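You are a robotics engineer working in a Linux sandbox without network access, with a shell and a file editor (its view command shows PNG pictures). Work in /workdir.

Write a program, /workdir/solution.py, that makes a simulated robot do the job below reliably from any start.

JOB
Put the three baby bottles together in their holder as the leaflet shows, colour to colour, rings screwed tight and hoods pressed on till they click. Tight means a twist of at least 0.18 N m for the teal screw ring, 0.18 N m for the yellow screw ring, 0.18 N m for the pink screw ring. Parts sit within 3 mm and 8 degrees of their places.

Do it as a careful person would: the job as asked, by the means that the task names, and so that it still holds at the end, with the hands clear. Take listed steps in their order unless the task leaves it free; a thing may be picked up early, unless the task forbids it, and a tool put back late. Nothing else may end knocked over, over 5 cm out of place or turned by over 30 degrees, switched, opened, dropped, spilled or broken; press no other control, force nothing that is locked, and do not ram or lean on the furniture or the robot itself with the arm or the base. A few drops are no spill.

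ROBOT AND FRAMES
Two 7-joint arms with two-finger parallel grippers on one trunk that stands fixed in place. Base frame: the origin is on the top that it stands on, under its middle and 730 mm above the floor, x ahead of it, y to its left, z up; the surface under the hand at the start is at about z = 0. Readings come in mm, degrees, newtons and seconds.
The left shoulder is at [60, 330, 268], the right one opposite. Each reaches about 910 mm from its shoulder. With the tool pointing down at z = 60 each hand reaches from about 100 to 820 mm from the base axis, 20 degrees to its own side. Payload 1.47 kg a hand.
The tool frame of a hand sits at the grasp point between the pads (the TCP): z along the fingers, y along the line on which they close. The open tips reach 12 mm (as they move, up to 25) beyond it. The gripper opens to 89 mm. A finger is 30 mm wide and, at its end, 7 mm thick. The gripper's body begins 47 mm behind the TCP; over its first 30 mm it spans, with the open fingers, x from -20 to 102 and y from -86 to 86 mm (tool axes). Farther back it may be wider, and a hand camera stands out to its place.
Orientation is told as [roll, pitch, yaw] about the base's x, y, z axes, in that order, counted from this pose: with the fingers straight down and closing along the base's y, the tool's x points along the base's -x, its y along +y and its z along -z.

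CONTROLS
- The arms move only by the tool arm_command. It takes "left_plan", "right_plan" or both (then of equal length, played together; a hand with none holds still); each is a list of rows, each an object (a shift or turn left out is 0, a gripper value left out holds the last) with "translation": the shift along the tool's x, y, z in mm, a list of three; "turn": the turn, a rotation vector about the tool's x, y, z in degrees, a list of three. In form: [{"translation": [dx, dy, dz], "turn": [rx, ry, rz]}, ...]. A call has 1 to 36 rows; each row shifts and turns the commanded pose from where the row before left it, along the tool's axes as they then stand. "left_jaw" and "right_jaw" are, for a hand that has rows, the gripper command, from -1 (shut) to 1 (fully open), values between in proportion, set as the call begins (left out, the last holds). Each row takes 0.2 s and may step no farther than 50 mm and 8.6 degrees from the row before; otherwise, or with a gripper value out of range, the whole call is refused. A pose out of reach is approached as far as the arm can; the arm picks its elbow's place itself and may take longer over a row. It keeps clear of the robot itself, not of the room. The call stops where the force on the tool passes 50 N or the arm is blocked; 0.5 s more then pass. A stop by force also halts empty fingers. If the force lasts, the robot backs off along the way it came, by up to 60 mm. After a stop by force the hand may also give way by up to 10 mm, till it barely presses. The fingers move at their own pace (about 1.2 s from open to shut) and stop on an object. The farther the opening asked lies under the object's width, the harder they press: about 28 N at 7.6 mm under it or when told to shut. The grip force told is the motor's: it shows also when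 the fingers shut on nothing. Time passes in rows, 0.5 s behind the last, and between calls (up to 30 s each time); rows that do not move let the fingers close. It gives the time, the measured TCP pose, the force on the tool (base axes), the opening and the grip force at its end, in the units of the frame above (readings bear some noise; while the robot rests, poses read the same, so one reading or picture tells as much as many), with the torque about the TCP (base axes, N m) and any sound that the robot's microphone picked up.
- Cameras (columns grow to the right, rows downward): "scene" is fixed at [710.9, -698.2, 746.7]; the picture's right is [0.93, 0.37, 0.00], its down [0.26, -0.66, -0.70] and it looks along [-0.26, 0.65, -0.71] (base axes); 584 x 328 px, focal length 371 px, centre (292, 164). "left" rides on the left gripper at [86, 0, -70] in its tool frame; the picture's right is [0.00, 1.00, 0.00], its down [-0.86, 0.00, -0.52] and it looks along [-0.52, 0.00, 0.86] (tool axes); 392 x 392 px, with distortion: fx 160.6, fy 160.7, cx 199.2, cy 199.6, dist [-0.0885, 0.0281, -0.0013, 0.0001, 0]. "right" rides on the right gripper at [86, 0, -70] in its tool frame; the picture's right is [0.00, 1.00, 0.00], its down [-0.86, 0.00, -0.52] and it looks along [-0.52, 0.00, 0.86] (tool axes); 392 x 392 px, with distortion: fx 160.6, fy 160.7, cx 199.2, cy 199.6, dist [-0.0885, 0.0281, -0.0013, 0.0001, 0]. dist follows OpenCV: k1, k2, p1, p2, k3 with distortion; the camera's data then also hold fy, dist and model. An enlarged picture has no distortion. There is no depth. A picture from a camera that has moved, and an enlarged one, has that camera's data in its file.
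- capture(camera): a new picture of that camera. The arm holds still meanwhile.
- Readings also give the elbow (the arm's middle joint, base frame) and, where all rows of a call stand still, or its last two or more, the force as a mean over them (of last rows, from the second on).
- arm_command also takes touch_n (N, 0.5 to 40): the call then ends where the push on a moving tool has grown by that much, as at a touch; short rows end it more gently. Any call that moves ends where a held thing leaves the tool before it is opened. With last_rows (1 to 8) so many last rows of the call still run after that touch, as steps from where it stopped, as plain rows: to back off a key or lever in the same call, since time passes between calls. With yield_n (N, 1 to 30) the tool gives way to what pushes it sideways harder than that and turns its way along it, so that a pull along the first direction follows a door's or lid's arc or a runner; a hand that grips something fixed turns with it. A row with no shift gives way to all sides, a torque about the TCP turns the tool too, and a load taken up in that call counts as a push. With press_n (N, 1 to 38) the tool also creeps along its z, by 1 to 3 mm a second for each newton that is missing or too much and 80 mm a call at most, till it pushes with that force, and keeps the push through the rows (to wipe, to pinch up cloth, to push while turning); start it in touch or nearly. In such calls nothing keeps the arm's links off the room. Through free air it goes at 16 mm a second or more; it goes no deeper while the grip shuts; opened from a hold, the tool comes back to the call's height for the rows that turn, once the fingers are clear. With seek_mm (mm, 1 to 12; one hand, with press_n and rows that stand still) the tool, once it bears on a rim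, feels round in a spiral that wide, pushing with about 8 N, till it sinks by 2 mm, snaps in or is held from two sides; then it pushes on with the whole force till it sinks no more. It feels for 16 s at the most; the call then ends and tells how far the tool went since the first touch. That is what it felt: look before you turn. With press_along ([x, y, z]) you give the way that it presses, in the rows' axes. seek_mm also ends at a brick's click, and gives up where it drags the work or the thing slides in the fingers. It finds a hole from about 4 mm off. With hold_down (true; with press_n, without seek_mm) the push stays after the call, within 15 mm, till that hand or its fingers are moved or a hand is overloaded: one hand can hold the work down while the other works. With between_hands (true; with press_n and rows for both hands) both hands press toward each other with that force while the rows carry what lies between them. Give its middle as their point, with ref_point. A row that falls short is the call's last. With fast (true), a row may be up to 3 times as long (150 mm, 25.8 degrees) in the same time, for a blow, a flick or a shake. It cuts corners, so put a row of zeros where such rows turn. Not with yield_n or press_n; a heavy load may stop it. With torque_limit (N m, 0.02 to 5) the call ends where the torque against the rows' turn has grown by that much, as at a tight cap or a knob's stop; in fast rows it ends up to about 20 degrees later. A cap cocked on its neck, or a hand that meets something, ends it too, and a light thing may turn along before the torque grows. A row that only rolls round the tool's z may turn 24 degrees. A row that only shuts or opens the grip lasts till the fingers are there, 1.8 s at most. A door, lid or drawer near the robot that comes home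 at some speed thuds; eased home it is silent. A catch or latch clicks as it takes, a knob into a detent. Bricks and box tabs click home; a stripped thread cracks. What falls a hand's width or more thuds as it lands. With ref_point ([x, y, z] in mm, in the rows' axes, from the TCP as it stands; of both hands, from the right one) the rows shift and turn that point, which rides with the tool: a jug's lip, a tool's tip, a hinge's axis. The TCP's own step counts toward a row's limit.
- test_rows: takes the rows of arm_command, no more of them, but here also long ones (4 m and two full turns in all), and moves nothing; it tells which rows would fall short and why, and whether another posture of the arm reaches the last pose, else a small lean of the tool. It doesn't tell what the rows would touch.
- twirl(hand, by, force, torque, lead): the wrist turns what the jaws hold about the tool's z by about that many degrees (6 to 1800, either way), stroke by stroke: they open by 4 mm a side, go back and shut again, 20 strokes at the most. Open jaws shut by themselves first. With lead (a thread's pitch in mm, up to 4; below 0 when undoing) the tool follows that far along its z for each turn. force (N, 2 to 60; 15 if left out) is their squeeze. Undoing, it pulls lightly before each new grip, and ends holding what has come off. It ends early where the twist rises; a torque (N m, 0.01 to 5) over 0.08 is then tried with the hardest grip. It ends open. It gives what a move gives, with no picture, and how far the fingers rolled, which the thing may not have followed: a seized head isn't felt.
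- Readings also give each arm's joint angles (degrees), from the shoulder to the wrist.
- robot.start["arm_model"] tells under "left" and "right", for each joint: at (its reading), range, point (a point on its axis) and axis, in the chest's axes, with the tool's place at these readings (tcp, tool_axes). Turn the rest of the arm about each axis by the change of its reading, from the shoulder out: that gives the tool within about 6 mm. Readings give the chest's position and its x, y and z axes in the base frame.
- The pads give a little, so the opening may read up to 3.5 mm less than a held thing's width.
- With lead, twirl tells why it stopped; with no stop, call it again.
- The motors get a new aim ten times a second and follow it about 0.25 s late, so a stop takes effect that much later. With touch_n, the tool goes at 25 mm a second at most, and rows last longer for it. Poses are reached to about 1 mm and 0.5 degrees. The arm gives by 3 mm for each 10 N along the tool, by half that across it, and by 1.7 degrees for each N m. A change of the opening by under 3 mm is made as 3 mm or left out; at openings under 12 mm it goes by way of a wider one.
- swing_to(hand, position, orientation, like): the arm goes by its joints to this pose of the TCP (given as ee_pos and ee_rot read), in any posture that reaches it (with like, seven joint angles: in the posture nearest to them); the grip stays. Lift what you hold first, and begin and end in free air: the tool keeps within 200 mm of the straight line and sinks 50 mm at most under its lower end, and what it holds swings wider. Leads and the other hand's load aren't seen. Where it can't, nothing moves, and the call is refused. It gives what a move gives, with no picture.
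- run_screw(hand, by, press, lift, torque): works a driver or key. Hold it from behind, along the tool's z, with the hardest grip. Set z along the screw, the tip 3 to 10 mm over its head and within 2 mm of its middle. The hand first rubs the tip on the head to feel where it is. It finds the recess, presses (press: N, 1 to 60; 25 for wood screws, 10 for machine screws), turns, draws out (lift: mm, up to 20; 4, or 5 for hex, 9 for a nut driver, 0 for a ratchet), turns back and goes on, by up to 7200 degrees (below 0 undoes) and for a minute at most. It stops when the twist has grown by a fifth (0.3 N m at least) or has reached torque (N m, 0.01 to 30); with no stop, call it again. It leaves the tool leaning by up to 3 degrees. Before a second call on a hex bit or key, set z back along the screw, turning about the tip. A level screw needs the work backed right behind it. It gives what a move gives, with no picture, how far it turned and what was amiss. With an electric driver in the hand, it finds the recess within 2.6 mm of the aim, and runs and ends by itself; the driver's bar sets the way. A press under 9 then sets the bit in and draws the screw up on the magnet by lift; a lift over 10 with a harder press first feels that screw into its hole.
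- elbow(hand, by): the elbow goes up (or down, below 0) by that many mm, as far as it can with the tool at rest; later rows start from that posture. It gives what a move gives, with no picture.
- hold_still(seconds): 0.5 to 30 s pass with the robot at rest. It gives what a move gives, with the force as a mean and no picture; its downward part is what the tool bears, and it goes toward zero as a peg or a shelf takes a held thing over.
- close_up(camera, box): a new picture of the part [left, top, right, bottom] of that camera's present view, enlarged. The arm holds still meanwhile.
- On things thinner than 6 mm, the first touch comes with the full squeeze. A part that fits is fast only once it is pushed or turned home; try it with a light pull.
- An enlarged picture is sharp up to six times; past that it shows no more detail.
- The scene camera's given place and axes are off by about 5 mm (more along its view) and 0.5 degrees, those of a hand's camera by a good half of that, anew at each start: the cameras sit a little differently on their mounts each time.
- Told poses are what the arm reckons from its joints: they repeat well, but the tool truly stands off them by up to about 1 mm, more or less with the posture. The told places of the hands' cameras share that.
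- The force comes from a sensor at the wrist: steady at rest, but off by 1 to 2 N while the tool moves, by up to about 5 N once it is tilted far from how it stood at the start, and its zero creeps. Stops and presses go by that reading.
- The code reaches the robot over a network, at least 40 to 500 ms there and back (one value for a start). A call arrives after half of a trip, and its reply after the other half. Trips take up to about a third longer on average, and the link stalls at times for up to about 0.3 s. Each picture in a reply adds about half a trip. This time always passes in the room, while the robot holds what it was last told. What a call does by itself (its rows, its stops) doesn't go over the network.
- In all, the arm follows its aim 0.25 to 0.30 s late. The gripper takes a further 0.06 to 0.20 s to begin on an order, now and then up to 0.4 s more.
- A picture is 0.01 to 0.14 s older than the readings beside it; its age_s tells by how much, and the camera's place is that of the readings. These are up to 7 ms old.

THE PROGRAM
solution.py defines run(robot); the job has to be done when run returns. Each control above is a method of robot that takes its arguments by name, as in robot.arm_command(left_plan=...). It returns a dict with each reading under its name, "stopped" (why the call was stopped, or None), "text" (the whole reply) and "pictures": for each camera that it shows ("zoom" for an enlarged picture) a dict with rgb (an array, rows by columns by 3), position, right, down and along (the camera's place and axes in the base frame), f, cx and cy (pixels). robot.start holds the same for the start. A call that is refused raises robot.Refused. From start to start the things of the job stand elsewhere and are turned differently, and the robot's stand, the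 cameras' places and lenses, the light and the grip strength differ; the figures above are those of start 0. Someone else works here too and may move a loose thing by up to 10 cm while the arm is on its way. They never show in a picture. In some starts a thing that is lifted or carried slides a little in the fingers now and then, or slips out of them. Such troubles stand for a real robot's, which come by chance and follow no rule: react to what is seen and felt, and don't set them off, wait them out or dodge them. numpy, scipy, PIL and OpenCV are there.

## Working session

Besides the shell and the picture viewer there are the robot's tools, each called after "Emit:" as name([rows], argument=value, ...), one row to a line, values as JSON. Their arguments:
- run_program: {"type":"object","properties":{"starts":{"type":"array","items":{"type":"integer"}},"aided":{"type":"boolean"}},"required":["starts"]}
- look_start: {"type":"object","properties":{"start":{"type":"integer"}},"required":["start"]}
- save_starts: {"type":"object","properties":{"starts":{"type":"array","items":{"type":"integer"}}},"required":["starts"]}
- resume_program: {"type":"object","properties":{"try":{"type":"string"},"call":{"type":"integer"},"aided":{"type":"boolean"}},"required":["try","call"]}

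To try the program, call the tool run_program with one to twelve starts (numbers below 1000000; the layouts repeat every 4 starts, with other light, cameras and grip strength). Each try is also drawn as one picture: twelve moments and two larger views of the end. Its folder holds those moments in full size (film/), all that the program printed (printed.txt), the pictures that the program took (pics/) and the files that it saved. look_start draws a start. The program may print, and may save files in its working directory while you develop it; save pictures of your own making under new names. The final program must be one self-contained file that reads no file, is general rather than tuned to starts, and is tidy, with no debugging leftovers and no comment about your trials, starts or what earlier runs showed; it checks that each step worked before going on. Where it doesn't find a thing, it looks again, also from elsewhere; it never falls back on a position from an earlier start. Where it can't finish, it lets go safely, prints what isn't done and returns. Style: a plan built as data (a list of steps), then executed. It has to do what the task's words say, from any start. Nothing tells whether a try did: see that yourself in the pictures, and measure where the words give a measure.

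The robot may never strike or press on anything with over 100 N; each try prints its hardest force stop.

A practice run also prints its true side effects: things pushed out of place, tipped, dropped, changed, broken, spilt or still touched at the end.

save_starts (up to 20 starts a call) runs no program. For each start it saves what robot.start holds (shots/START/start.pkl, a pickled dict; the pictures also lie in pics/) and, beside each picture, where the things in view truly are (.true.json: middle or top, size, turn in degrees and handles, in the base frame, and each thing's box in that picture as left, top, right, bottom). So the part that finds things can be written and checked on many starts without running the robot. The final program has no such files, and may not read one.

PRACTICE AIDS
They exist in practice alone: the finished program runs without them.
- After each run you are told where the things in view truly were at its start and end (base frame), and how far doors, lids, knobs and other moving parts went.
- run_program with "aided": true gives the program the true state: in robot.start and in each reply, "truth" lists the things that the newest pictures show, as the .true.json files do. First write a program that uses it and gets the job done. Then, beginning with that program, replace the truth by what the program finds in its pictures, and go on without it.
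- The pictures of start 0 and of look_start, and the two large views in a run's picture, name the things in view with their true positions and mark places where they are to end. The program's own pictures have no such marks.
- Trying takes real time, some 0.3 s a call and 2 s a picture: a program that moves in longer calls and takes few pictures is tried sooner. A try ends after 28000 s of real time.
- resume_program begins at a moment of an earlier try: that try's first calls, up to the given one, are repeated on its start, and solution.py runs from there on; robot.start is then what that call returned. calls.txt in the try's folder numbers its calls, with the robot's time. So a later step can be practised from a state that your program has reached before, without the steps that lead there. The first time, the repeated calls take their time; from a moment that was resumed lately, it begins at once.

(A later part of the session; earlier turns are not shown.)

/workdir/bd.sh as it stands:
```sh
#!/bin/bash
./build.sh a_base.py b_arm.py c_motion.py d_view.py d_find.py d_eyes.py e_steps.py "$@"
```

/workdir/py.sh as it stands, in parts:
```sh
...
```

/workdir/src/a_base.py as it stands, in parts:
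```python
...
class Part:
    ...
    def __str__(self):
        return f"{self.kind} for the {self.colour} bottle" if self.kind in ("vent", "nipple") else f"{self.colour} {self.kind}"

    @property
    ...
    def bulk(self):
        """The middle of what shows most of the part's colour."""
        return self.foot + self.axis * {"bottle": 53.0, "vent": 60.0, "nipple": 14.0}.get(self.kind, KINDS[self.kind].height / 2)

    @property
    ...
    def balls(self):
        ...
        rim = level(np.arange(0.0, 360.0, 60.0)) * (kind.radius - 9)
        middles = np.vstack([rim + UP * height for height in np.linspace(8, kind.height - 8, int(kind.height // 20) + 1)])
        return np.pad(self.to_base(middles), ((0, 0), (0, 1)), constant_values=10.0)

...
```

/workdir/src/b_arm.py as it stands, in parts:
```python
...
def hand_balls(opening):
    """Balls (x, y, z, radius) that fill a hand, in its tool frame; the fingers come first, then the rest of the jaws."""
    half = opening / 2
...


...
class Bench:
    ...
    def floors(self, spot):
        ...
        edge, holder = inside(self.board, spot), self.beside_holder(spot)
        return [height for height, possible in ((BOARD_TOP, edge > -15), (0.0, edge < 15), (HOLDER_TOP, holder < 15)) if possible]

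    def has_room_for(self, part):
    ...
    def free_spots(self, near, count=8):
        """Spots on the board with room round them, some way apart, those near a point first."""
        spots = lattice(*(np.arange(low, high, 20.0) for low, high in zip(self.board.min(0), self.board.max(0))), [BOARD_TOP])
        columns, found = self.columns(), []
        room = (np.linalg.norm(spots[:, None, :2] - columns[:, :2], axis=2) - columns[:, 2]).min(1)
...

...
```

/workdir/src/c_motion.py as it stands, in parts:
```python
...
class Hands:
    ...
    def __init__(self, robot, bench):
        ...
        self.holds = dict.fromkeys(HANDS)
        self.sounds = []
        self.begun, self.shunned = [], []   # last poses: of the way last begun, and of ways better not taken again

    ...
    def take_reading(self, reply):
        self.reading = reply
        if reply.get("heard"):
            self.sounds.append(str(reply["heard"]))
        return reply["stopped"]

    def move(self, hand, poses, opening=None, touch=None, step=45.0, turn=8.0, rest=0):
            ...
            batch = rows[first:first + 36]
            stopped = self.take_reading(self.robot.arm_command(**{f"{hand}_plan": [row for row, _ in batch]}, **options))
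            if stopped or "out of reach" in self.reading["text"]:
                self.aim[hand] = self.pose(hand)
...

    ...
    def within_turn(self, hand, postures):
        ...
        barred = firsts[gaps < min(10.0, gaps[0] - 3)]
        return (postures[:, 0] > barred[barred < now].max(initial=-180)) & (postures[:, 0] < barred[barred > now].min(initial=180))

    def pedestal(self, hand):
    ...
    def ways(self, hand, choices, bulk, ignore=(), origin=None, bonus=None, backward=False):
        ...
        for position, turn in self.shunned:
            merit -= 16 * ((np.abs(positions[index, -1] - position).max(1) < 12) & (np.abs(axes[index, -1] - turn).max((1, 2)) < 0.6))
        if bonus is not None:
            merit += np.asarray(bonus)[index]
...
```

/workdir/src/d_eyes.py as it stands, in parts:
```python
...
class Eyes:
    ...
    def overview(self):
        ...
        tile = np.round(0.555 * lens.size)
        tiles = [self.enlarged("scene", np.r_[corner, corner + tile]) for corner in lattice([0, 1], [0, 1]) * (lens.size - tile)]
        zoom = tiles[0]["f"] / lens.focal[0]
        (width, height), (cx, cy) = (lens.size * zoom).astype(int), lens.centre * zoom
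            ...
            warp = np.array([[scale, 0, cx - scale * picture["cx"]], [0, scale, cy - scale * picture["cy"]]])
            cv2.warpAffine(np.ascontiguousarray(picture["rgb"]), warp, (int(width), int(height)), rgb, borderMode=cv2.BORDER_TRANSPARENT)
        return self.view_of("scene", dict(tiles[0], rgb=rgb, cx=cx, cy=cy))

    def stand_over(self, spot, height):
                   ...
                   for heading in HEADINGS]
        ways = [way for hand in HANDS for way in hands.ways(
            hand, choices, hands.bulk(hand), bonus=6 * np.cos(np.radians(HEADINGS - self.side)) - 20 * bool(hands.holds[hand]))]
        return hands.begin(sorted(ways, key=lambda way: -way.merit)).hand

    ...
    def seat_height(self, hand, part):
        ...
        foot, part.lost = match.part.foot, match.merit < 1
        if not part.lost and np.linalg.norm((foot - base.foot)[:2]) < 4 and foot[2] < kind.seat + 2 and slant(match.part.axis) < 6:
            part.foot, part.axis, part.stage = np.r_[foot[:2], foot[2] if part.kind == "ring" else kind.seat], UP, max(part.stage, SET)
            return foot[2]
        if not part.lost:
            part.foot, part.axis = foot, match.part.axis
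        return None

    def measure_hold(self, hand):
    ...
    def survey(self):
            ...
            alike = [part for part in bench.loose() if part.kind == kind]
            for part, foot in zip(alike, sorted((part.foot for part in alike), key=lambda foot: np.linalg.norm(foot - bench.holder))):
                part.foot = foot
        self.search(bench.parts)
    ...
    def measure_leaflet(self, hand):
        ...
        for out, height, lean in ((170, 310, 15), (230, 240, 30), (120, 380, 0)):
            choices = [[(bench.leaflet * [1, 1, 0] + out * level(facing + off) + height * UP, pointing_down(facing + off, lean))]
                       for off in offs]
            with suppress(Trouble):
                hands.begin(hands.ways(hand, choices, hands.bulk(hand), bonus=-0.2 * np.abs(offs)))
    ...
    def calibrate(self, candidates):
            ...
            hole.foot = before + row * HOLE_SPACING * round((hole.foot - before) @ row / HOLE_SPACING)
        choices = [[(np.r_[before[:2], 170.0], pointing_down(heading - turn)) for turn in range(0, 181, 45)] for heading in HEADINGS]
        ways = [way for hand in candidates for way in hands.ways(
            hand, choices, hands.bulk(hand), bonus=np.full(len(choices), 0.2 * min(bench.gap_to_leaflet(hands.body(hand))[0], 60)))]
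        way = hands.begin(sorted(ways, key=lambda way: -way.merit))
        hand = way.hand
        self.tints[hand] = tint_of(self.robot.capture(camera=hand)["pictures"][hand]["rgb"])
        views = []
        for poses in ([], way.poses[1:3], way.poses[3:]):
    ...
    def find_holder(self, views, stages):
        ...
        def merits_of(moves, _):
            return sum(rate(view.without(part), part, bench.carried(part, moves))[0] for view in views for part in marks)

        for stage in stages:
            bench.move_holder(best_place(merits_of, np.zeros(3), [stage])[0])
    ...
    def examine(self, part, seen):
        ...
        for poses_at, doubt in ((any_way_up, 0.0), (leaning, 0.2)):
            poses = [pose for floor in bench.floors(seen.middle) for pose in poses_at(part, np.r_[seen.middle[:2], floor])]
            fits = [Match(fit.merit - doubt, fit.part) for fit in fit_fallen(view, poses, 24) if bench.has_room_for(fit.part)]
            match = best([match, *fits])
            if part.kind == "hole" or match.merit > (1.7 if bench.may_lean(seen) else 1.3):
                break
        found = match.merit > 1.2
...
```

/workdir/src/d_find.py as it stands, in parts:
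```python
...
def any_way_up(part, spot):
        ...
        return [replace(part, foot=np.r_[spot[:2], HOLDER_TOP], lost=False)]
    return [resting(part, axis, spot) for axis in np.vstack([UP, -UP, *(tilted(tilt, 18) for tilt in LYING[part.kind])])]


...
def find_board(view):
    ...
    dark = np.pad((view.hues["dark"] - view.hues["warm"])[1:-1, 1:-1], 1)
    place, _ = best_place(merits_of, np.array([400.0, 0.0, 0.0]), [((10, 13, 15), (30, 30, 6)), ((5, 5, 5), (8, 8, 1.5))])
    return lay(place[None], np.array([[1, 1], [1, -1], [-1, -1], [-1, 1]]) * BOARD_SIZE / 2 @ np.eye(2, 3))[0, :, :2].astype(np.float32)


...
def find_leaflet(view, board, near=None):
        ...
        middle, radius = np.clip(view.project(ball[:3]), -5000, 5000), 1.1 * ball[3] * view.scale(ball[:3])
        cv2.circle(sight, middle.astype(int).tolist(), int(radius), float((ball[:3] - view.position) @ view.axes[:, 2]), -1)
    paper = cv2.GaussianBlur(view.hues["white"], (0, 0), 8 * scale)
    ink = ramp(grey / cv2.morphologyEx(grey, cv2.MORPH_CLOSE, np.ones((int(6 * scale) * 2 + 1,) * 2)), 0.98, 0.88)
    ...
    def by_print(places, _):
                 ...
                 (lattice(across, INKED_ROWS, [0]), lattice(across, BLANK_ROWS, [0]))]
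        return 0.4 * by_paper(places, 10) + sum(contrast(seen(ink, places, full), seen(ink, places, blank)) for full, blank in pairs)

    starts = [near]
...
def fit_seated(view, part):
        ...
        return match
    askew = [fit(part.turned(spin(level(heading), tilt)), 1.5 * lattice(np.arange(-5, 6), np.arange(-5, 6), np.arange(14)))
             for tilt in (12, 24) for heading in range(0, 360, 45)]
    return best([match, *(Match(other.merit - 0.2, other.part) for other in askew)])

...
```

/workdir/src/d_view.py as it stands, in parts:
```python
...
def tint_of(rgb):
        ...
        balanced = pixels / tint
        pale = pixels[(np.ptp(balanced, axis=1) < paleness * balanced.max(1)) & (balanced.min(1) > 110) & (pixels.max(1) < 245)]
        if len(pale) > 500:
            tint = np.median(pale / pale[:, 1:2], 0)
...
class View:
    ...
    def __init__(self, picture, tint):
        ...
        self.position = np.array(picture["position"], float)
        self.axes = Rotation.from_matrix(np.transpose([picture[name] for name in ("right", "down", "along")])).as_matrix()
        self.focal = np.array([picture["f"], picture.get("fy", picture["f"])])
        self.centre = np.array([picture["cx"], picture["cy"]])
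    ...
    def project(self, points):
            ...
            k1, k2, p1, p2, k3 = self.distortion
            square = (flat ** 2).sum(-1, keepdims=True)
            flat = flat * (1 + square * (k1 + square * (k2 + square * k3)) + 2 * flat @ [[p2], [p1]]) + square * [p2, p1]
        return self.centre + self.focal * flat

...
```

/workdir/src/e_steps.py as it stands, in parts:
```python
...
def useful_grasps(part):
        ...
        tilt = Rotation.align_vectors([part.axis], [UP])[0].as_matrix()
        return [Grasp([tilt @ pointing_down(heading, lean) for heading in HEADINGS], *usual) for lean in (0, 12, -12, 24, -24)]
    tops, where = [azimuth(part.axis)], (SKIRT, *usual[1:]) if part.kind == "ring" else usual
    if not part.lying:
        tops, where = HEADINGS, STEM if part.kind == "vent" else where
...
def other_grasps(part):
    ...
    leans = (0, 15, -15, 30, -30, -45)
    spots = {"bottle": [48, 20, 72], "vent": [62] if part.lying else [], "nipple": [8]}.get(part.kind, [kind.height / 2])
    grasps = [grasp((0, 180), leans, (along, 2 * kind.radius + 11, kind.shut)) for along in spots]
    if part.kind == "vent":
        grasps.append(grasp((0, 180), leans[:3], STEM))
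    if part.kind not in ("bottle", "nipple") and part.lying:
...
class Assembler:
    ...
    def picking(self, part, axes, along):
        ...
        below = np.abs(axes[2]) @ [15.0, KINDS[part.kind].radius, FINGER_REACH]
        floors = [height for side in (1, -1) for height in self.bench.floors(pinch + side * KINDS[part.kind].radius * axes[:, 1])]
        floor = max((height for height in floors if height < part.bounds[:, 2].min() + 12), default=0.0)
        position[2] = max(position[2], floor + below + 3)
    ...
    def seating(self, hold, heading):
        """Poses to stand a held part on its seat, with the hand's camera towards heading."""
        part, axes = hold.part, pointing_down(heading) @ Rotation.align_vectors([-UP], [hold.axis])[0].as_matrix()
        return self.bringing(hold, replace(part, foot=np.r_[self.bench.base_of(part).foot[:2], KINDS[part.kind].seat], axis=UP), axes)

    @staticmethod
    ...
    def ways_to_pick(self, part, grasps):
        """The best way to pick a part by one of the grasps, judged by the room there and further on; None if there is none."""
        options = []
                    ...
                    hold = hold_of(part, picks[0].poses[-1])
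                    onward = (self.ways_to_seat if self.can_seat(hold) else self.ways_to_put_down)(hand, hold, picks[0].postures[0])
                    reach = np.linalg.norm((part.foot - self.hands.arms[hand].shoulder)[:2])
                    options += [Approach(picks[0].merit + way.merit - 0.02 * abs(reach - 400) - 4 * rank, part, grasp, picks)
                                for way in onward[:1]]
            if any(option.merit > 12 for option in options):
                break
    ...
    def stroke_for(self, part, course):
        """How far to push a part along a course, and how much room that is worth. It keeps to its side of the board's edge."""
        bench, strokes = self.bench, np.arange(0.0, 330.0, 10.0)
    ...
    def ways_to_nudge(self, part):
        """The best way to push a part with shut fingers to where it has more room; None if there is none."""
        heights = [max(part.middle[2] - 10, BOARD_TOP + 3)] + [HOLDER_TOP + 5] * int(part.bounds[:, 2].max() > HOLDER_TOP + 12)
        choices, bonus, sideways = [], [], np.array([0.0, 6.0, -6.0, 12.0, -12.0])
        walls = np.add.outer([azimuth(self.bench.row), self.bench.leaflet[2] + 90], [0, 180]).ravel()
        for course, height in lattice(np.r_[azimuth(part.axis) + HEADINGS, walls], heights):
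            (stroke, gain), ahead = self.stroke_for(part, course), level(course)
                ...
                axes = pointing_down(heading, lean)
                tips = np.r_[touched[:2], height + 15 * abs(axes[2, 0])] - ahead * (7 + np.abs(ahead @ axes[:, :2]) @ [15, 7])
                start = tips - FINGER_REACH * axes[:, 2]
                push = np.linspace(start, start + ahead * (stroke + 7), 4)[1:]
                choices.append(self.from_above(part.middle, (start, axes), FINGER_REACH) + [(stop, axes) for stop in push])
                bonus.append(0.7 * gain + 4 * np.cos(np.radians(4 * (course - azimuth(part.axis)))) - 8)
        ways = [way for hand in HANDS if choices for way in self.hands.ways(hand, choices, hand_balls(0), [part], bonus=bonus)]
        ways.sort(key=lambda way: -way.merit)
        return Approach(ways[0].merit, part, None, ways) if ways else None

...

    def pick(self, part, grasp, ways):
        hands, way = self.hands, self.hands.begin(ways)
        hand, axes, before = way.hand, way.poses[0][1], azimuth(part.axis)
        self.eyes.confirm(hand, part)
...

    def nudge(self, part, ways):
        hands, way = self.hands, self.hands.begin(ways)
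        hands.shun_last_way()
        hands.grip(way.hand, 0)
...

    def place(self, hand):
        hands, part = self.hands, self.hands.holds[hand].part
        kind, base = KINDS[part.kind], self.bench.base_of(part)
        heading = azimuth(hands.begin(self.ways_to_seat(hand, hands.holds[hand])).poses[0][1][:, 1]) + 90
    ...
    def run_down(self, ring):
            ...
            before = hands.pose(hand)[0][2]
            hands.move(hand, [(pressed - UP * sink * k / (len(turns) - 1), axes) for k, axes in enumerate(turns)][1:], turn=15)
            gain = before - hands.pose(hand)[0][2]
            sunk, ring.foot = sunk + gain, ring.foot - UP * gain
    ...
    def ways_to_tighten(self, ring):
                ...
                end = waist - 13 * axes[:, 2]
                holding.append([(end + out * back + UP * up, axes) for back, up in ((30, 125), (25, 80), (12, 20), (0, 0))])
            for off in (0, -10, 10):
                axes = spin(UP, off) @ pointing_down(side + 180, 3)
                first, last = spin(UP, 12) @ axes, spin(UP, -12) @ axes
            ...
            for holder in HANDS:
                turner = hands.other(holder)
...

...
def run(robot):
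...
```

```bash
cd /workdir; cp -r src /tmp/src_045; cat > /tmp/e.py <<'E'
from ed import edit
edit("a_base.py",
('''        return f"{self.kind} for the {self.colour} bottle" if self.kind in ("vent", "nipple") else f"{self.colour} {self.kind}"
''','''        if self.kind in ("vent", "nipple"):
            return f"{self.kind} for the {self.colour} bottle"
        return f"{self.colour} {self.kind}"
'''),
('''        return self.foot + self.axis * {"bottle": 53.0, "vent": 60.0, "nipple": 14.0}.get(self.kind, KINDS[self.kind].height / 2)
''','''        heights = {"bottle": 53.0, "vent": 60.0, "nipple": 14.0}
        return self.foot + self.axis * heights.get(self.kind, KINDS[self.kind].height / 2)
'''),
('''        middles = np.vstack([rim + UP * height for height in np.linspace(8, kind.height - 8, int(kind.height // 20) + 1)])
''','''        heights = np.linspace(8, kind.height - 8, int(kind.height // 20) + 1)
        middles = np.vstack([rim + UP * height for height in heights])
'''))
edit("b_arm.py",
('''"""Balls (x, y, z, radius) that fill a hand, in its tool frame; the fingers come first, then the rest of the jaws."""''',
 '''"""Balls (x, y, z, radius) that fill a hand, in its tool frame: first the fingers, then the rest of the jaws."""'''),
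('''        return [height for height, possible in ((BOARD_TOP, edge > -15), (0.0, edge < 15), (HOLDER_TOP, holder < 15)) if possible]
''','''        possible = {BOARD_TOP: edge > -15, 0.0: edge < 15, HOLDER_TOP: holder < 15}
        return [height for height in possible if possible[height]]
'''),
('''        spots = lattice(*(np.arange(low, high, 20.0) for low, high in zip(self.board.min(0), self.board.max(0))), [BOARD_TOP])
''','''        xs, ys = (np.arange(low, high, 20.0) for low, high in zip(self.board.min(0), self.board.max(0)))
        spots = lattice(xs, ys, [BOARD_TOP])
'''))
edit("c_motion.py",
('''            stopped = self.take_reading(self.robot.arm_command(**{f"{hand}_plan": [row for row, _ in batch]}, **options))
''','''            options[f"{hand}_plan"] = [row for row, _ in batch]
            stopped = self.take_reading(self.robot.arm_command(**options))
'''),
('''        return (postures[:, 0] > barred[barred < now].max(initial=-180)) & (postures[:, 0] < barred[barred > now].min(initial=180))
''','''        low, high = barred[barred < now].max(initial=-180), barred[barred > now].min(initial=180)
        return (postures[:, 0] > low) & (postures[:, 0] < high)
'''),
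('''            merit -= 16 * ((np.abs(positions[index, -1] - position).max(1) < 12) & (np.abs(axes[index, -1] - turn).max((1, 2)) < 0.6))
''','''            same_place = np.abs(positions[index, -1] - position).max(1) < 12
            merit -= 16 * (same_place & (np.abs(axes[index, -1] - turn).max((1, 2)) < 0.6))
'''),
('''        self.sounds = []
''','''        self.clicked = False
'''),
('''        if reply.get("heard"):
            self.sounds.append(str(reply["heard"]))
''','''        self.clicked |= any(sound in str(reply.get("heard")) for sound in ("snap", "click"))
'''))
edit("d_eyes.py",
('''        tiles = [self.enlarged("scene", np.r_[corner, corner + tile]) for corner in lattice([0, 1], [0, 1]) * (lens.size - tile)]
''','''        corners = lattice([0, 1], [0, 1]) * (lens.size - tile)
        tiles = [self.enlarged("scene", np.r_[corner, corner + tile]) for corner in corners]
'''),
('''(int(width), int(height)), rgb, borderMode=cv2.BORDER_TRANSPARENT)''','''(int(width), int(height)), rgb,
                           borderMode=cv2.BORDER_TRANSPARENT)'''),
('''        ways = [way for hand in HANDS for way in hands.ways(
            hand, choices, hands.bulk(hand), bonus=6 * np.cos(np.radians(HEADINGS - self.side)) - 20 * bool(hands.holds[hand]))]
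''','''        bonus = 6 * np.cos(np.radians(HEADINGS - self.side))
        ways = [way for hand in HANDS
                for way in hands.ways(hand, choices, hands.bulk(hand), bonus=bonus - 20 * bool(hands.holds[hand]))]
'''),
('''        if not part.lost and np.linalg.norm((foot - base.foot)[:2]) < 4 and foot[2] < kind.seat + 2 and slant(match.part.axis) < 6:
            part.foot, part.axis, part.stage = np.r_[foot[:2], foot[2] if part.kind == "ring" else kind.seat], UP, max(part.stage, SET)
            return foot[2]
        if not part.lost:
            part.foot, part.axis = foot, match.part.axis
        return None
''','''        if part.lost:
            return None
        if np.linalg.norm((foot - base.foot)[:2]) > 4 or foot[2] > kind.seat + 2 or slant(match.part.axis) > 6:
            part.foot, part.axis = foot, match.part.axis
            return None
        part.foot = np.r_[foot[:2], foot[2] if part.kind == "ring" else kind.seat]
        part.axis, part.stage = UP, max(part.stage, SET)
        return foot[2]
'''),
('''            for part, foot in zip(alike, sorted((part.foot for part in alike), key=lambda foot: np.linalg.norm(foot - bench.holder))):
''','''            nearest_first = sorted((part.foot for part in alike), key=lambda foot: np.linalg.norm(foot - bench.holder))
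            for part, foot in zip(alike, nearest_first):
'''),
('''            choices = [[(bench.leaflet * [1, 1, 0] + out * level(facing + off) + height * UP, pointing_down(facing + off, lean))]
                       for off in offs]
''','''            choices = [[(np.r_[bench.leaflet[:2], height] + out * level(heading), pointing_down(heading, lean))]
                       for heading in facing + offs]
'''),
('''        choices = [[(np.r_[before[:2], 170.0], pointing_down(heading - turn)) for turn in range(0, 181, 45)] for heading in HEADINGS]
        ways = [way for hand in candidates for way in hands.ways(
            hand, choices, hands.bulk(hand), bonus=np.full(len(choices), 0.2 * min(bench.gap_to_leaflet(hands.body(hand))[0], 60)))]
''','''        choices = [[(np.r_[before[:2], 170.0], pointing_down(heading - turn)) for turn in range(0, 181, 45)]
                   for heading in HEADINGS]
        ways = []
        for hand in candidates:
            room = min(bench.gap_to_leaflet(hands.body(hand))[0], 60)
            ways += hands.ways(hand, choices, hands.bulk(hand), bonus=np.full(len(choices), 0.2 * room))
'''),
('''            return sum(rate(view.without(part), part, bench.carried(part, moves))[0] for view in views for part in marks)
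''','''            return sum(rate(view.without(part), part, bench.carried(part, moves))[0]
                       for view in views for part in marks)
'''),
('''            poses = [pose for floor in bench.floors(seen.middle) for pose in poses_at(part, np.r_[seen.middle[:2], floor])]
            fits = [Match(fit.merit - doubt, fit.part) for fit in fit_fallen(view, poses, 24) if bench.has_room_for(fit.part)]
''','''            poses = [pose for floor in bench.floors(seen.middle)
                     for pose in poses_at(part, np.r_[seen.middle[:2], floor])]
            fits = [Match(fit.merit - doubt, fit.part) for fit in fit_fallen(view, poses, 24)
                    if bench.has_room_for(fit.part)]
'''))
edit("d_find.py",
('''    return [resting(part, axis, spot) for axis in np.vstack([UP, -UP, *(tilted(tilt, 18) for tilt in LYING[part.kind])])]
''','''    axes = np.vstack([UP, -UP, *(tilted(tilt, 18) for tilt in LYING[part.kind])])
    return [resting(part, axis, spot) for axis in axes]
'''),
('''    place, _ = best_place(merits_of, np.array([400.0, 0.0, 0.0]), [((10, 13, 15), (30, 30, 6)), ((5, 5, 5), (8, 8, 1.5))])
    return lay(place[None], np.array([[1, 1], [1, -1], [-1, -1], [-1, 1]]) * BOARD_SIZE / 2 @ np.eye(2, 3))[0, :, :2].astype(np.float32)
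''','''    stages = [((10, 13, 15), (30, 30, 6)), ((5, 5, 5), (8, 8, 1.5))]
    place, _ = best_place(merits_of, np.array([400.0, 0.0, 0.0]), stages)
    corners = np.array([[1, 1, 0], [1, -1, 0], [-1, -1, 0], [-1, 1, 0]]) * [*BOARD_SIZE / 2, 0]
    return lay(place[None], corners)[0, :, :2].astype(np.float32)
'''),
('''        cv2.circle(sight, middle.astype(int).tolist(), int(radius), float((ball[:3] - view.position) @ view.axes[:, 2]), -1)
''','''        depth = (ball[:3] - view.position) @ view.axes[:, 2]
        cv2.circle(sight, middle.astype(int).tolist(), int(radius), float(depth), -1)
'''),
('''        return 0.4 * by_paper(places, 10) + sum(contrast(seen(ink, places, full), seen(ink, places, blank)) for full, blank in pairs)
''','''        by_ink = sum(contrast(seen(ink, places, full), seen(ink, places, blank)) for full, blank in pairs)
        return 0.4 * by_paper(places, 10) + by_ink
'''),
('''    askew = [fit(part.turned(spin(level(heading), tilt)), 1.5 * lattice(np.arange(-5, 6), np.arange(-5, 6), np.arange(14)))
             for tilt in (12, 24) for heading in range(0, 360, 45)]
''','''    wider = 1.5 * lattice(np.arange(-5, 6), np.arange(-5, 6), np.arange(14))
    askew = [fit(part.turned(spin(level(heading), tilt)), wider) for tilt in (12, 24) for heading in range(0, 360, 45)]
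'''))
edit("d_view.py",
('''        pale = pixels[(np.ptp(balanced, axis=1) < paleness * balanced.max(1)) & (balanced.min(1) > 110) & (pixels.max(1) < 245)]
''','''        bright = (balanced.min(1) > 110) & (pixels.max(1) < 245)
        pale = pixels[bright & (np.ptp(balanced, axis=1) < paleness * balanced.max(1))]
'''),
('''        self.axes = Rotation.from_matrix(np.transpose([picture[name] for name in ("right", "down", "along")])).as_matrix()
''','''        self.axes = Rotation.from_matrix(np.c_[picture["right"], picture["down"], picture["along"]]).as_matrix()
'''),
('''            square = (flat ** 2).sum(-1, keepdims=True)
            flat = flat * (1 + square * (k1 + square * (k2 + square * k3)) + 2 * flat @ [[p2], [p1]]) + square * [p2, p1]
''','''            r2 = (flat ** 2).sum(-1, keepdims=True)
            flat = flat * (1 + r2 * (k1 + r2 * (k2 + r2 * k3)) + 2 * flat @ [[p2], [p1]]) + r2 * [p2, p1]
'''))
edit("e_steps.py",
('''        return [Grasp([tilt @ pointing_down(heading, lean) for heading in HEADINGS], *usual) for lean in (0, 12, -12, 24, -24)]
''','''        return [Grasp([tilt @ pointing_down(heading, lean) for heading in HEADINGS], *usual)
                for lean in (0, 12, -12, 24, -24)]
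'''),
('''    spots = {"bottle": [48, 20, 72], "vent": [62] if part.lying else [], "nipple": [8]}.get(part.kind, [kind.height / 2])
    grasps = [grasp((0, 180), leans, (along, 2 * kind.radius + 11, kind.shut)) for along in spots]
''','''    spots = {"bottle": [48, 20, 72], "vent": [62] if part.lying else [], "nipple": [8]}
    grasps = [grasp((0, 180), leans, (along, 2 * kind.radius + 11, kind.shut))
              for along in spots.get(part.kind, [kind.height / 2])]
'''),
('''        floors = [height for side in (1, -1) for height in self.bench.floors(pinch + side * KINDS[part.kind].radius * axes[:, 1])]
''','''        across = KINDS[part.kind].radius * axes[:, 1]
        floors = self.bench.floors(pinch + across) + self.bench.floors(pinch - across)
'''),
('''        part, axes = hold.part, pointing_down(heading) @ Rotation.align_vectors([-UP], [hold.axis])[0].as_matrix()
        return self.bringing(hold, replace(part, foot=np.r_[self.bench.base_of(part).foot[:2], KINDS[part.kind].seat], axis=UP), axes)
''','''        axes = pointing_down(heading) @ Rotation.align_vectors([-UP], [hold.axis])[0].as_matrix()
        seat = np.r_[self.bench.base_of(hold.part).foot[:2], KINDS[hold.part.kind].seat]
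        return self.bringing(hold, replace(hold.part, foot=seat, axis=UP), axes)
'''),
('''"""The best way to pick a part by one of the grasps, judged by the room there and further on; None if there is none."""''',
 '''"""The best way, if any, to pick a part by one of the grasps, judged by the room there and further on."""'''),
('''                    onward = (self.ways_to_seat if self.can_seat(hold) else self.ways_to_put_down)(hand, hold, picks[0].postures[0])
                    reach = np.linalg.norm((part.foot - self.hands.arms[hand].shoulder)[:2])
                    options += [Approach(picks[0].merit + way.merit - 0.02 * abs(reach - 400) - 4 * rank, part, grasp, picks)
                                for way in onward[:1]]
''','''                    ways_on = self.ways_to_seat if self.can_seat(hold) else self.ways_to_put_down
                    reach = np.linalg.norm((part.foot - self.hands.arms[hand].shoulder)[:2])
                    merit = picks[0].merit - 0.02 * abs(reach - 400) - 4 * rank
                    options += [Approach(merit + way.merit, part, grasp, picks)
                                for way in ways_on(hand, hold, picks[0].postures[0])[:1]]
'''),
('''"""How far to push a part along a course, and how much room that is worth. It keeps to its side of the board's edge."""''',
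 '''"""How far to push a part along a course without crossing the board's edge, and how much room that gains."""'''),
('''        heights = [max(part.middle[2] - 10, BOARD_TOP + 3)] + [HOLDER_TOP + 5] * int(part.bounds[:, 2].max() > HOLDER_TOP + 12)
''','''        heights = [max(part.middle[2] - 10, BOARD_TOP + 3)]
        if part.bounds[:, 2].max() > HOLDER_TOP + 12:
            heights.append(HOLDER_TOP + 5)
'''),
('''                tips = np.r_[touched[:2], height + 15 * abs(axes[2, 0])] - ahead * (7 + np.abs(ahead @ axes[:, :2]) @ [15, 7])
''','''                clear = 7 + np.abs(ahead @ axes[:, :2]) @ [15, 7]
                tips = np.r_[touched[:2], height + 15 * abs(axes[2, 0])] - ahead * clear
'''),
('''                push = np.linspace(start, start + ahead * (stroke + 7), 4)[1:]
                choices.append(self.from_above(part.middle, (start, axes), FINGER_REACH) + [(stop, axes) for stop in push])
''','''                push = [(stop, axes) for stop in np.linspace(start, start + ahead * (stroke + 7), 4)[1:]]
                choices.append(self.from_above(part.middle, (start, axes), FINGER_REACH) + push)
'''),
('''        ways = [way for hand in HANDS if choices for way in self.hands.ways(hand, choices, hand_balls(0), [part], bonus=bonus)]
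''','''        ways = [way for hand in HANDS if choices
                for way in self.hands.ways(hand, choices, hand_balls(0), [part], bonus=bonus)]
'''),
('''            hands.move(hand, [(pressed - UP * sink * k / (len(turns) - 1), axes) for k, axes in enumerate(turns)][1:], turn=15)
''','''            helix = list(zip(np.linspace(pressed, pressed - UP * sink, len(turns)), turns))
            hands.move(hand, helix[1:], turn=15)
'''),
('''                holding.append([(end + out * back + UP * up, axes) for back, up in ((30, 125), (25, 80), (12, 20), (0, 0))])
''','''                holding.append([(end + out * back + UP * up, axes)
                                for back, up in ((30, 125), (25, 80), (12, 20), (0, 0))])
'''),
('''                turning.append([(top - 45 * level(side) + UP * 70, first), (top + UP * 45, first), (top, first), (top, last)])
''','''                turning.append([(top - 45 * level(side) + UP * 70, first), (top + UP * 45, first),
                                (top, first), (top, last)])
'''),
('''        ways = [way for hand in HANDS for way in hands.ways(hand, choices, hand_balls(0), self.bench.stack(hood.colour))]
''','''        stack = self.bench.stack(hood.colour)
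        ways = [way for hand in HANDS for way in hands.ways(hand, choices, hand_balls(0), stack)]
'''),
('''        hands.sounds.clear()
''','''        hands.clicked = False
'''),
('''            if hands.sounds or push > 45:''','''            if hands.clicked or push > 45:'''),
('''            hands.move(hand, [hands.shifted(hand, np.clip((47 - push) / 3.5, 0.7, 3.5) * self.inward(hand) - 0.7 * drift)], rest=1)
''','''            deeper = np.clip((47 - push) / 3.5, 0.7, 3.5)
            hands.move(hand, [hands.shifted(hand, deeper * self.inward(hand) - 0.7 * drift)], rest=1)
'''),
('''        if not hands.sounds:''','''        if not hands.clicked:'''),
('''    def press(self, hood):
''','''    def press(self, hood):
        """Pushes on the hood's top with shut fingers, a little harder each time, till it clicks."""
'''),
('''    def pick(self, part, grasp, ways):
''','''    def pick(self, part, grasp, ways):
        """Measures a part from over it, takes it and lifts it clear; gives the hand."""
'''),
('''    def nudge(self, part, ways):
''','''    def nudge(self, part, ways):
        """Pushes a hemmed-in part gently aside; it has to be found anew after that."""
'''),
('''    def place(self, hand):
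''','''    def place(self, hand):
        """Sets what a hand holds on its seat, and sees that it sits there."""
'''),
('''            if any(part.lost and (part.stage > LOOSE or np.linalg.norm((part.middle - bench.holder)[:2]) < 125) for part in bench.parts):
''','''            lost = [part for part in bench.parts if part.lost]
            if any(part.stage > LOOSE or np.linalg.norm((part.middle - bench.holder)[:2]) < 125 for part in lost):
'''),
(('''        except Trouble as trouble:
            print(f"Trouble: {trouble}.")
            assembler.hands.shun''',None),'''        except (Trouble, robot.Refused) as trouble:
            print(f"Trouble: {trouble}.")
            assembler.hands.shun_last_way()
            tries[step], troubled = tries[step] + getattr(trouble, "tries", 1), True
    try:
        assembler.finish()
    except (Trouble, robot.Refused) as trouble:
        print(f"Trouble: {trouble}.")
    if undone:
        print("Not done: " + "; ".join(step.says for step in undone) + ".")
    else:
        print("All three bottles are put together.")
'''))
E
./py.sh /tmp/e.py && ./bd.sh && awk 'length>120' solution.py; python3 /tmp/un.py; grep -n "sounds" src/*.py mock.py mc.py; grep -n "^# ------" -B3 solution.py | cut -c1-80; tail -c 200 solution.py | cat -A | tail -4; cat mc.py
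```

```text
unused ['__init__', '__str__', 'run']
attrs []
132-        return (points - self.foot) @ np.linalg.inv(self.frame).T
133-
134-
135:# ---------------------------------------------------------------- geometry
--
203-    across, rise = level(heading + 90.0), UP * np.cos(lean) - level(heading)
204-    return place * [1, 1, 0] + 2 * UP + rise * LEAFLET_SIZE[1] / 2, np.stack
205-
206:# ---------------------------------------------------------------- the robot
--
446-
447-
448-
449:# ---------------------------------------------------------------- moving
--
793-
794-
795-
796:# ---------------------------------------------------------------- what thin
--
908-    return Sketch(edges[seen], tangents[seen], patches[lit], np.array(hues)[
909-
910-
911:# ---------------------------------------------------------------- cameras
--
1040-        return steps[2:-2] + between, peak * here ** 2 / (here ** 2 + EDGE_
1041-
1042-
1043:# ---------------------------------------------------------------- fitting 
--
1093-        unknowns, support = unknowns + change, np.concatenate(found).mean()
1094-    return unknowns, support
1095-
1096:# ---------------------------------------------------------------- finding 
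--
1415-    tipped = [fit(part.turned(spin(axes[:, 1], tilt))) for tilt in (-30, -2
1416-    return best([match, *(Match(other.merit - 0.2, other.part) for other in
1417-
1418:# ---------------------------------------------------------------- looking
--
1772-                return
1773-        raise NotFound(" and ".join(f"the {part}" for part in parts if part
1774-
1775:# ---------------------------------------------------------------- the step
--
2326-        step.action(self, step.kind and self.bench.find(step.kind, step.col
2327-
2328-
2329:# ---------------------------------------------------------------- the plan
        print("Not done: " + "; ".join(step.says for step in undone) + ".")$
    else:$
        print("All three bottles are put together.")$
$
"""Monte-Carlo of the planning for fallen parts: mc.py seed count"""
from off import *
from collections import Counter
rng=np.random.default_rng(int(sys.argv[1]) if __name__=="__main__" else 0); RUNS=["031_start8","031_start5","031_start10","031_start7"]; tally=Counter()
HEM=os.environ.get('HEM'); ORDER=["bottle","vent","nipple","ring","hood"]
def scene(L,kind,colour):
    run=RUNS[L]; fs=sorted(glob.glob(f"/workdir/runs/{run}/s[0-9]*.pkl"))
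    for f in fs:
        D=pickle.load(open(f,"rb")); P={(p["kind"],p["colour"]):p for p in D["parts"]}
        if D["surveyed"] and P[kind,colour]["stage"]==0: last=f
    A,K=load(run,int(last[-8:-4])); A.hands.holds=dict.fromkeys(S.HANDS)
    for p in A.bench.parts: p.held=False
    return A,K
def surface(p):
    c=np.array([x[:2] for x in S.SECTIONS[p.kind]],float); c=np.vstack([np.linspace(a,b,4) for a,b in zip(c,c[1:])])
    return p.to_base((c[:,None,:1]*S.level(np.arange(0,360,20.))+c[:,None,1:]*S.UP).reshape(-1,3))
def drop(A,part):
    B=A.bench; a,b=part.middle.copy(),B.base_of(part).foot
    while True:
        spot=a+(b-a)*rng.random()+np.r_[rng.normal(size=2)*90,0]; e=S.inside(B.board,spot)
        if e<-50: continue
        spot[2]=9 if e>0 else 0
        P=S.any_way_up(part,spot); u=rng.random()
        q=P[0] if u<.1 and part.kind!="vent" else P[1] if u<.25 and part.kind not in("nipple","bottle") else P[2].turned(S.spin(S.UP,rng.random()*360))
        s=np.c_[surface(q),np.zeros(len(surface(q)))]
        g=B.gap_to_things(s,[part])
        if HEM and min(g if HEM=="1" else 99,B.gap_to_leaflet(s))>6: continue
        if g>0.5 and B.gap_to_leaflet(s)>1 and all(S.gap_between(s,A.hands.pedestal(h))>0 for h in S.HANDS): part.foot,part.axis=q.foot,q.axis; return g
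def case(L,kind,colour,mid,tilt,az):
    A,K=scene(L,kind,colour); part=A.bench.find(kind,colour); P=S.any_way_up(part,np.r_[mid[:2],9 if S.inside(A.bench.board,mid)>0 else 0])
    q=P[0] if tilt<30 else P[1] if tilt>150 else P[2].turned(S.spin(S.UP,az)); part.foot,part.axis=q.foot,q.axis; return A,K,part
for n in range(int(sys.argv[2]) if __name__=="__main__" else 0):
    L,kind,colour=rng.integers(4),ORDER[rng.integers(5)],S.COLOURS[rng.integers(3)]
    A,K=scene(L,kind,colour); B,H=A.bench,A.hands; part=B.find(kind,colour); g=drop(A,part); t=time.time()
    head=f"L{L} {kind} {colour} at {np.round(part.middle)} tilt {S.slant(part.axis):.0f} az {S.azimuth(part.axis):.0f} gap {g:.0f} holder {B.beside_holder(part.middle):.0f}"; story=[]; ok=False
    try:
        for k in range(6):
            _,tg,grasp,ways=A.choose_approach(part); w=H.begin(ways); h=w.hand
            if grasp is None:
                d=(w.poses[-1][0]-w.poses[2][0]); part.foot=part.foot+d-10*S.unit(d); story.append(f"{h[0]}:nudge {np.round(d[:2])} {w.merit:.0f}"); continue
            H.take(h,tg,w.poses[-1]); hold=H.holds[h]; K.q[h]=w.postures[1]; K.w[h]=grasp.shut+9; sync(A,K)
            story.append(f"{h[0]}{'' if tg is part else ':'+tg.kind} lean {S.slant(-w.poses[-1][1][:,2]):.0f} along {grasp.along:.0f} w {grasp.wide:.0f}")
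            if tg is part and A.can_seat(hold): H.begin(A.ways_to_seat(h,hold)); ok=True; break
            H.held(h); w=H.begin(A.handiest(hold,A.ways_to_put_down(h,hold))); K.q[h]=w.postures[-1]; sync(A,K); H.disown(h)
            sl=S.slant(tg.axis); P=S.any_way_up(tg,np.r_[tg.middle[:2],9]); q=P[0] if sl<35 else P[1] if sl>145 else P[2].turned(S.spin(S.UP,S.azimuth(tg.axis)))
            tg.foot,tg.axis=q.foot,q.axis; K.q[h]=w.postures[1]; K.w[h]=70; sync(A,K); story[-1]+=f" -> {sl:.0f}"
    except S.Trouble as e: story.append(str(e))
    tally[kind,ok,len(story)]+=1
    if not ok or len(story)>4 or any(":" in s for s in story) or len(sys.argv)>3: print("ok  " if ok else "FAIL",head,story,f"{time.time()-t:.0f}s",flush=True)
print(sorted(tally.items()))
```

```bash
cd /workdir; cat > build.sh <<'E'
#!/bin/bash
cd /workdir/src
python3 - "$@" <<'P'
import sys
open("/workdir/solution.py","w").write("\n\n\n".join(open(f).read().strip("\n") for f in sys.argv[1:])+"\n")
P
python3 -m py_compile /workdir/solution.py
E
./bd.sh; wc -l solution.py; grep -n -i -E "start [0-9]|trial|earlier run|debug|todo|truth|pickle|open\(" solution.py; timeout 500 ./py.sh mc.py 5 8 v 2>&1 | tail -12
```

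```text
2380 solution.py
ok   L2 hood teal at [434. 113.  36.] tilt 90 az 147 gap 75 holder 104 ['r lean 55 along 28 w 70 -> 0', 'r lean 0 along 28 w 70'] 2s
ok   L3 bottle teal at [ 423. -202.   35.] tilt 90 az -72 gap 5 holder 201 ['r lean 0 along 20 w 63 -> 90', 'r lean 35 along 57 w 70 -> 0', 'l lean 0 along 57 w 70'] 5s
ok   L3 vent teal at [415. -39.  22.] tilt 76 az 86 gap 4 holder 38 ['l lean 15 along 22 w 26 -> 76', 'l lean 55 along 65 w 56'] 3s
ok   L1 vent pink at [525.  25.  42.] tilt 180 az -180 gap 30 holder 50 ['l lean 55 along 22 w 26 -> 90', 'r lean 55 along 65 w 56'] 2s
ok   L1 ring yellow at [323. -85.  35.] tilt 90 az 55 gap 39 holder 64 ['l lean 15 along 10 w 64 -> 90', 'l lean 55 along 11 w 64 -> 0', 'l lean 0 along 18 w 64'] 4s
ok   L0 vent pink at [ 446. -275.   22.] tilt 76 az -133 gap 10 holder 107 ['r lean 55 along 65 w 56'] 0s
ok   L2 hood yellow at [144. 106.  36.] tilt 90 az 57 gap 128 holder 178 ['r lean 35 along 28 w 70 -> 0', 'l lean 0 along 28 w 70'] 2s
ok   L3 ring yellow at [401. 287.  35.] tilt 90 az -40 gap 9 holder 27 ['l lean 45 along 10 w 64 -> 90', 'r lean 55 along 11 w 64 -> 0', 'r lean 0 along 18 w 64'] 3s
[(('bottle', True, 3), 1), (('hood', True, 2), 2), (('ring', True, 3), 2), (('vent', True, 1), 1), (('vent', True, 2), 2)]
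```

Emit:
run_program(starts=[110,111,112,113,114,115,116,117,118,119,120,121], aided=false)

```text
start 110: the program ran to its end; ended at 1010 s after 578 calls; force stops 0; side effects: none; picture: runs/046_start110/film.png
truly, at the start (base frame, mm): bottle holder middle [404.0, -66.0, 26.0], turned 135.0 degrees; teal vented bottle middle [577.0, -317.0, 57.0], turned 135.0 degrees; vent tube middle [595.0, -180.0, 43.0], turned 135.0 degrees; bottle nipple middle [200.0, 34.0, 29.0], turned 135.0 degrees; yellow vented bottle middle [637.0, -378.0, 57.0], turned 135.0 degrees; vent tube middle [655.0, -240.0, 43.0], turned 135.0 degrees; bottle nipple middle [140.0, 94.0, 29.0], turned 135.0 degrees; pink vented bottle middle [517.0, -257.0, 57.0], turned 135.0 degrees; vent tube middle [715.0, -300.0, 43.0], turned 135.0 degrees; bottle nipple middle [80.0, 154.0, 29.0], turned 135.0 degrees; teal screw ring middle [140.0, 214.0, 20.0], turned 45.0 degrees; teal bottle hood middle [324.0, 157.0, 33.0], turned 45.0 degrees; yellow screw ring middle [260.0, 94.0, 20.0], turned 45.0 degrees; yellow bottle hood middle [264.0, 217.0, 33.0], turned 45.0 degrees; pink screw ring middle [200.0, 154.0, 20.0], turned 45.0 degrees; pink bottle hood middle [204.0, 278.0, 33.0], turned 45.0 degrees
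truly, at the end (base frame, mm): bottle holder middle [405.0, -66.0, 26.0], turned 135.0 degrees; teal vented bottle middle [466.0, -126.0, 63.0], turned 163.0 degrees; bottle nipple middle [466.0, -126.0, 135.0], turned 43.0 degrees; yellow vented bottle middle [406.0, -65.0, 63.0], turned 145.0 degrees; bottle nipple middle [406.0, -65.0, 135.0], turned 39.0 degrees; pink vented bottle middle [345.0, -4.0, 63.0], turned -176.0 degrees; vent tube middle [346.0, -4.0, 85.0], turned -130.0 degrees; bottle nipple middle [346.0, -3.0, 135.0], turned 108.0 degrees; teal screw ring middle [466.0, -126.0, 111.0], turned 4.0 degrees; teal bottle hood middle [466.0, -126.0, 137.0], turned 30.0 degrees; yellow screw ring middle [406.0, -65.0, 111.0], turned 68.0 degrees; yellow bottle hood middle [406.0, -65.0, 137.0], turned -105.0 degrees; pink screw ring middle [345.0, -4.0, 111.0], turned -35.0 degrees; pink bottle hood middle [345.0, -4.0, 137.0], turned -75.0 degrees; grey project board middle [433.0, -37.0, 23.0], turned 135.0 degrees; baby bottle leaflet middle [249.0, -277.0, 133.0], turned 139.0 degrees
Next: find the parts.
Next: stand the teal bottle in its hole.
Next: stand the yellow bottle in its hole.
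Next: stand the pink bottle in its hole.
Next: put a vent into the teal bottle.
Next: put a vent into the yellow bottle.
Next: put a vent into the pink bottle.
Next: set a nipple on the teal bottle.
Next: set a nipple on the yellow bottle.
Next: set a nipple on the pink bottle.
Trouble: the nipple for the pink bottle is not where it was.
Next: set a nipple on the pink bottle.
Next: set the teal ring on.
Next: screw the teal ring down.
Next: tighten the teal ring.
The teal ring took a twist of 0.31 N m.
Next: set the yellow ring on.
Trouble: the right hand stopped: stopped (right hand): the held thing left the tool; the commanded pose is now the measured one.
Next: set the yellow ring on.
Next: set the yellow ring on.
Next: screw the yellow ring down.
Next: tighten the yellow ring.
The yellow ring took a twist of 0.33 N m.
Next: set the pink ring on.
Next: screw the pink ring down.
Next: tighten the pink ring.
The pink ring took a twist of 0.33 N m.
Next: set the teal hood on.
Next: press the teal hood till it clicks.
Next: set the yellow hood on.
Next: press the yellow hood till it clicks.
Next: set the pink hood on.
Next: press the pink hood till it clicks.
All three bottles are put together.

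start 111: the program ran to its end; ended at 746 s after 511 calls; force stops 0; side effects: none; picture: runs/046_start111/film.png
truly, at the start (base frame, mm): bottle holder middle [443.0, 129.0, 26.0], turned 89.0 degrees; teal vented bottle middle [383.0, -170.0, 57.0], turned 89.0 degrees; vent tube middle [494.0, -87.0, 43.0], turned 89.0 degrees; bottle nipple middle [371.0, 345.0, 29.0], turned 89.0 degrees; yellow vented bottle middle [382.0, -255.0, 57.0], turned 89.0 degrees; vent tube middle [493.0, -172.0, 43.0], turned 89.0 degrees; bottle nipple middle [373.0, 430.0, 29.0], turned 89.0 degrees; pink vented bottle middle [384.0, -85.0, 57.0], turned 89.0 degrees; vent tube middle [492.0, -257.0, 43.0], turned 89.0 degrees; bottle nipple middle [374.0, 515.0, 29.0], turned 89.0 degrees; teal screw ring middle [459.0, 514.0, 20.0], turned -1.0 degrees; teal bottle hood middle [546.0, 343.0, 33.0], turned -1.0 degrees; yellow screw ring middle [456.0, 344.0, 20.0], turned -1.0 degrees; yellow bottle hood middle [548.0, 428.0, 33.0], turned -1.0 degrees; pink screw ring middle [458.0, 429.0, 20.0], turned -1.0 degrees; pink bottle hood middle [549.0, 513.0, 33.0], turned -1.0 degrees
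truly, at the end (base frame, mm): bottle holder middle [443.0, 129.0, 26.0], turned 89.0 degrees; teal vented bottle middle [441.0, 44.0, 63.0], turned 88.0 degrees; bottle nipple middle [442.0, 43.0, 135.0], turned 60.0 degrees; yellow vented bottle middle [443.0, 129.0, 63.0], turned 102.0 degrees; vent tube middle [443.0, 129.0, 85.0], turned 71.0 degrees; bottle nipple middle [443.0, 129.0, 135.0], turned 12.0 degrees; pink vented bottle middle [445.0, 214.0, 63.0], turned 161.0 degrees; bottle nipple middle [446.0, 214.0, 135.0], turned 12.0 degrees; teal screw ring middle [441.0, 44.0, 111.0], turned -56.0 degrees; teal bottle hood middle [441.0, 44.0, 137.0], turned -16.0 degrees; yellow screw ring middle [443.0, 129.0, 111.0], turned -17.0 degrees; yellow bottle hood middle [443.0, 129.0, 137.0], turned -151.0 degrees; pink screw ring middle [445.0, 214.0, 111.0], turned -62.0 degrees; pink bottle hood middle [445.0, 214.0, 137.0], turned -90.0 degrees; grey project board middle [483.0, 129.0, 23.0], turned 89.0 degrees; baby bottle leaflet middle [171.0, -24.0, 133.0], turned 94.0 degrees
Next: find the parts.
Next: stand the teal bottle in its hole.
Next: stand the yellow bottle in its hole.
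Next: stand the pink bottle in its hole.
Next: put a vent into the teal bottle.
Next: put a vent into the yellow bottle.
Next: put a vent into the pink bottle.
Next: set a nipple on the teal bottle.
Next: set a nipple on the yellow bottle.
Next: set a nipple on the pink bottle.
Next: set the teal ring on.
Trouble: the fingers met something at the teal ring.
Next: set the teal ring on.
Next: screw the teal ring down.
Next: tighten the teal ring.
The teal ring took a twist of 0.33 N m.
Next: set the yellow ring on.
Next: screw the yellow ring down.
Next: tighten the yellow ring.
The yellow ring took a twist of 0.32 N m.
Next: set the pink ring on.
Next: screw the pink ring down.
Next: tighten the pink ring.
The pink ring took a twist of 0.32 N m.
Next: set the teal hood on.
Next: press the teal hood till it clicks.
Next: set the yellow hood on.
Next: press the yellow hood till it clicks.
Next: set the pink hood on.
Next: press the pink hood till it clicks.
All three bottles are put together.

start 112: the program ran to its end; ended at 811 s after 544 calls; force stops 0; side effects: none; picture: runs/046_start112/film.png
truly, at the start (base frame, mm): bottle holder middle [439.0, -38.0, 26.0], turned 90.0 degrees; teal vented bottle middle [382.0, -337.0, 57.0], turned 90.0 degrees; vent tube middle [492.0, -253.0, 43.0], turned 90.0 degrees; bottle nipple middle [365.0, 178.0, 29.0], turned 90.0 degrees; yellow vented bottle middle [381.0, -422.0, 57.0], turned 90.0 degrees; vent tube middle [492.0, -338.0, 43.0], turned 90.0 degrees; bottle nipple middle [366.0, 263.0, 29.0], turned 90.0 degrees; pink vented bottle middle [382.0, -252.0, 57.0], turned 90.0 degrees; vent tube middle [491.0, -423.0, 43.0], turned 90.0 degrees; bottle nipple middle [366.0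, 348.0, 29.0], turned 90.0 degrees; teal screw ring middle [451.0, 347.0, 20.0], turned 0.0 degrees; teal bottle hood middle [540.0, 176.0, 33.0], turned 0.0 degrees; yellow screw ring middle [450.0, 177.0, 20.0], turned 0.0 degrees; yellow bottle hood middle [541.0, 261.0, 33.0], turned 0.0 degrees; pink screw ring middle [451.0, 262.0, 20.0], turned 0.0 degrees; pink bottle hood middle [541.0, 346.0, 33.0], turned 0.0 degrees
truly, at the end (base frame, mm): bottle holder middle [439.0, -37.0, 26.0], turned 90.0 degrees; teal vented bottle middle [438.0, -122.0, 63.0], turned 86.0 degrees; vent tube middle [438.0, -122.0, 85.0], turned 85.0 degrees; bottle nipple middle [437.0, -123.0, 135.0], turned 71.0 degrees; yellow vented bottle middle [438.0, -36.0, 63.0], turned 60.0 degrees; vent tube middle [438.0, -36.0, 85.0], turned 104.0 degrees; bottle nipple middle [439.0, -36.0, 135.0], turned 89.0 degrees; pink vented bottle middle [441.0, 49.0, 63.0], turned 73.0 degrees; teal screw ring middle [438.0, -122.0, 111.0], turned -11.0 degrees; teal bottle hood middle [438.0, -122.0, 137.0], turned -45.0 degrees; yellow screw ring middle [438.0, -36.0, 111.0], turned -10.0 degrees; yellow bottle hood middle [438.0, -36.0, 137.0], turned -31.0 degrees; pink screw ring middle [441.0, 49.0, 111.0], turned -115.0 degrees; pink bottle hood middle [441.0, 49.0, 137.0], turned -30.0 degrees; grey project board middle [479.0, -38.0, 23.0], turned 90.0 degrees; baby bottle leaflet middle [162.0, -47.0, 133.0], turned 92.0 degrees
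Next: find the parts.
Next: stand the teal bottle in its hole.
Next: stand the yellow bottle in its hole.
Next: stand the pink bottle in its hole.
Next: put a vent into the teal bottle.
Next: put a vent into the yellow bottle.
Next: put a vent into the pink bottle.
Next: set a nipple on the teal bottle.
Next: set a nipple on the yellow bottle.
Next: set a nipple on the pink bottle.
Trouble: the left hand stopped: stopped (left hand): the held thing left the tool; the commanded pose is now the measured one.
Next: set a nipple on the pink bottle.
Trouble: the nipple for the pink bottle does not sit in its place.
Next: set a nipple on the pink bottle.
Next: set the teal ring on.
Next: screw the teal ring down.
Next: tighten the teal ring.
The teal ring took a twist of 0.28 N m.
Next: set the yellow ring on.
Next: screw the yellow ring down.
Next: tighten the yellow ring.
The yellow ring took a twist of 0.33 N m.
Next: set the pink ring on.
Next: screw the pink ring down.
Next: tighten the pink ring.
The pink ring took a twist of 0.31 N m.
Next: set the teal hood on.
Next: press the teal hood till it clicks.
Next: set the yellow hood on.
Next: press the yellow hood till it clicks.
Next: set the pink hood on.
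Next: press the pink hood till it clicks.
All three bottles are put together.

start 113: the program ran to its end; ended at 855 s after 501 calls; force stops 0; side effects: none; picture: runs/046_start113/film.png
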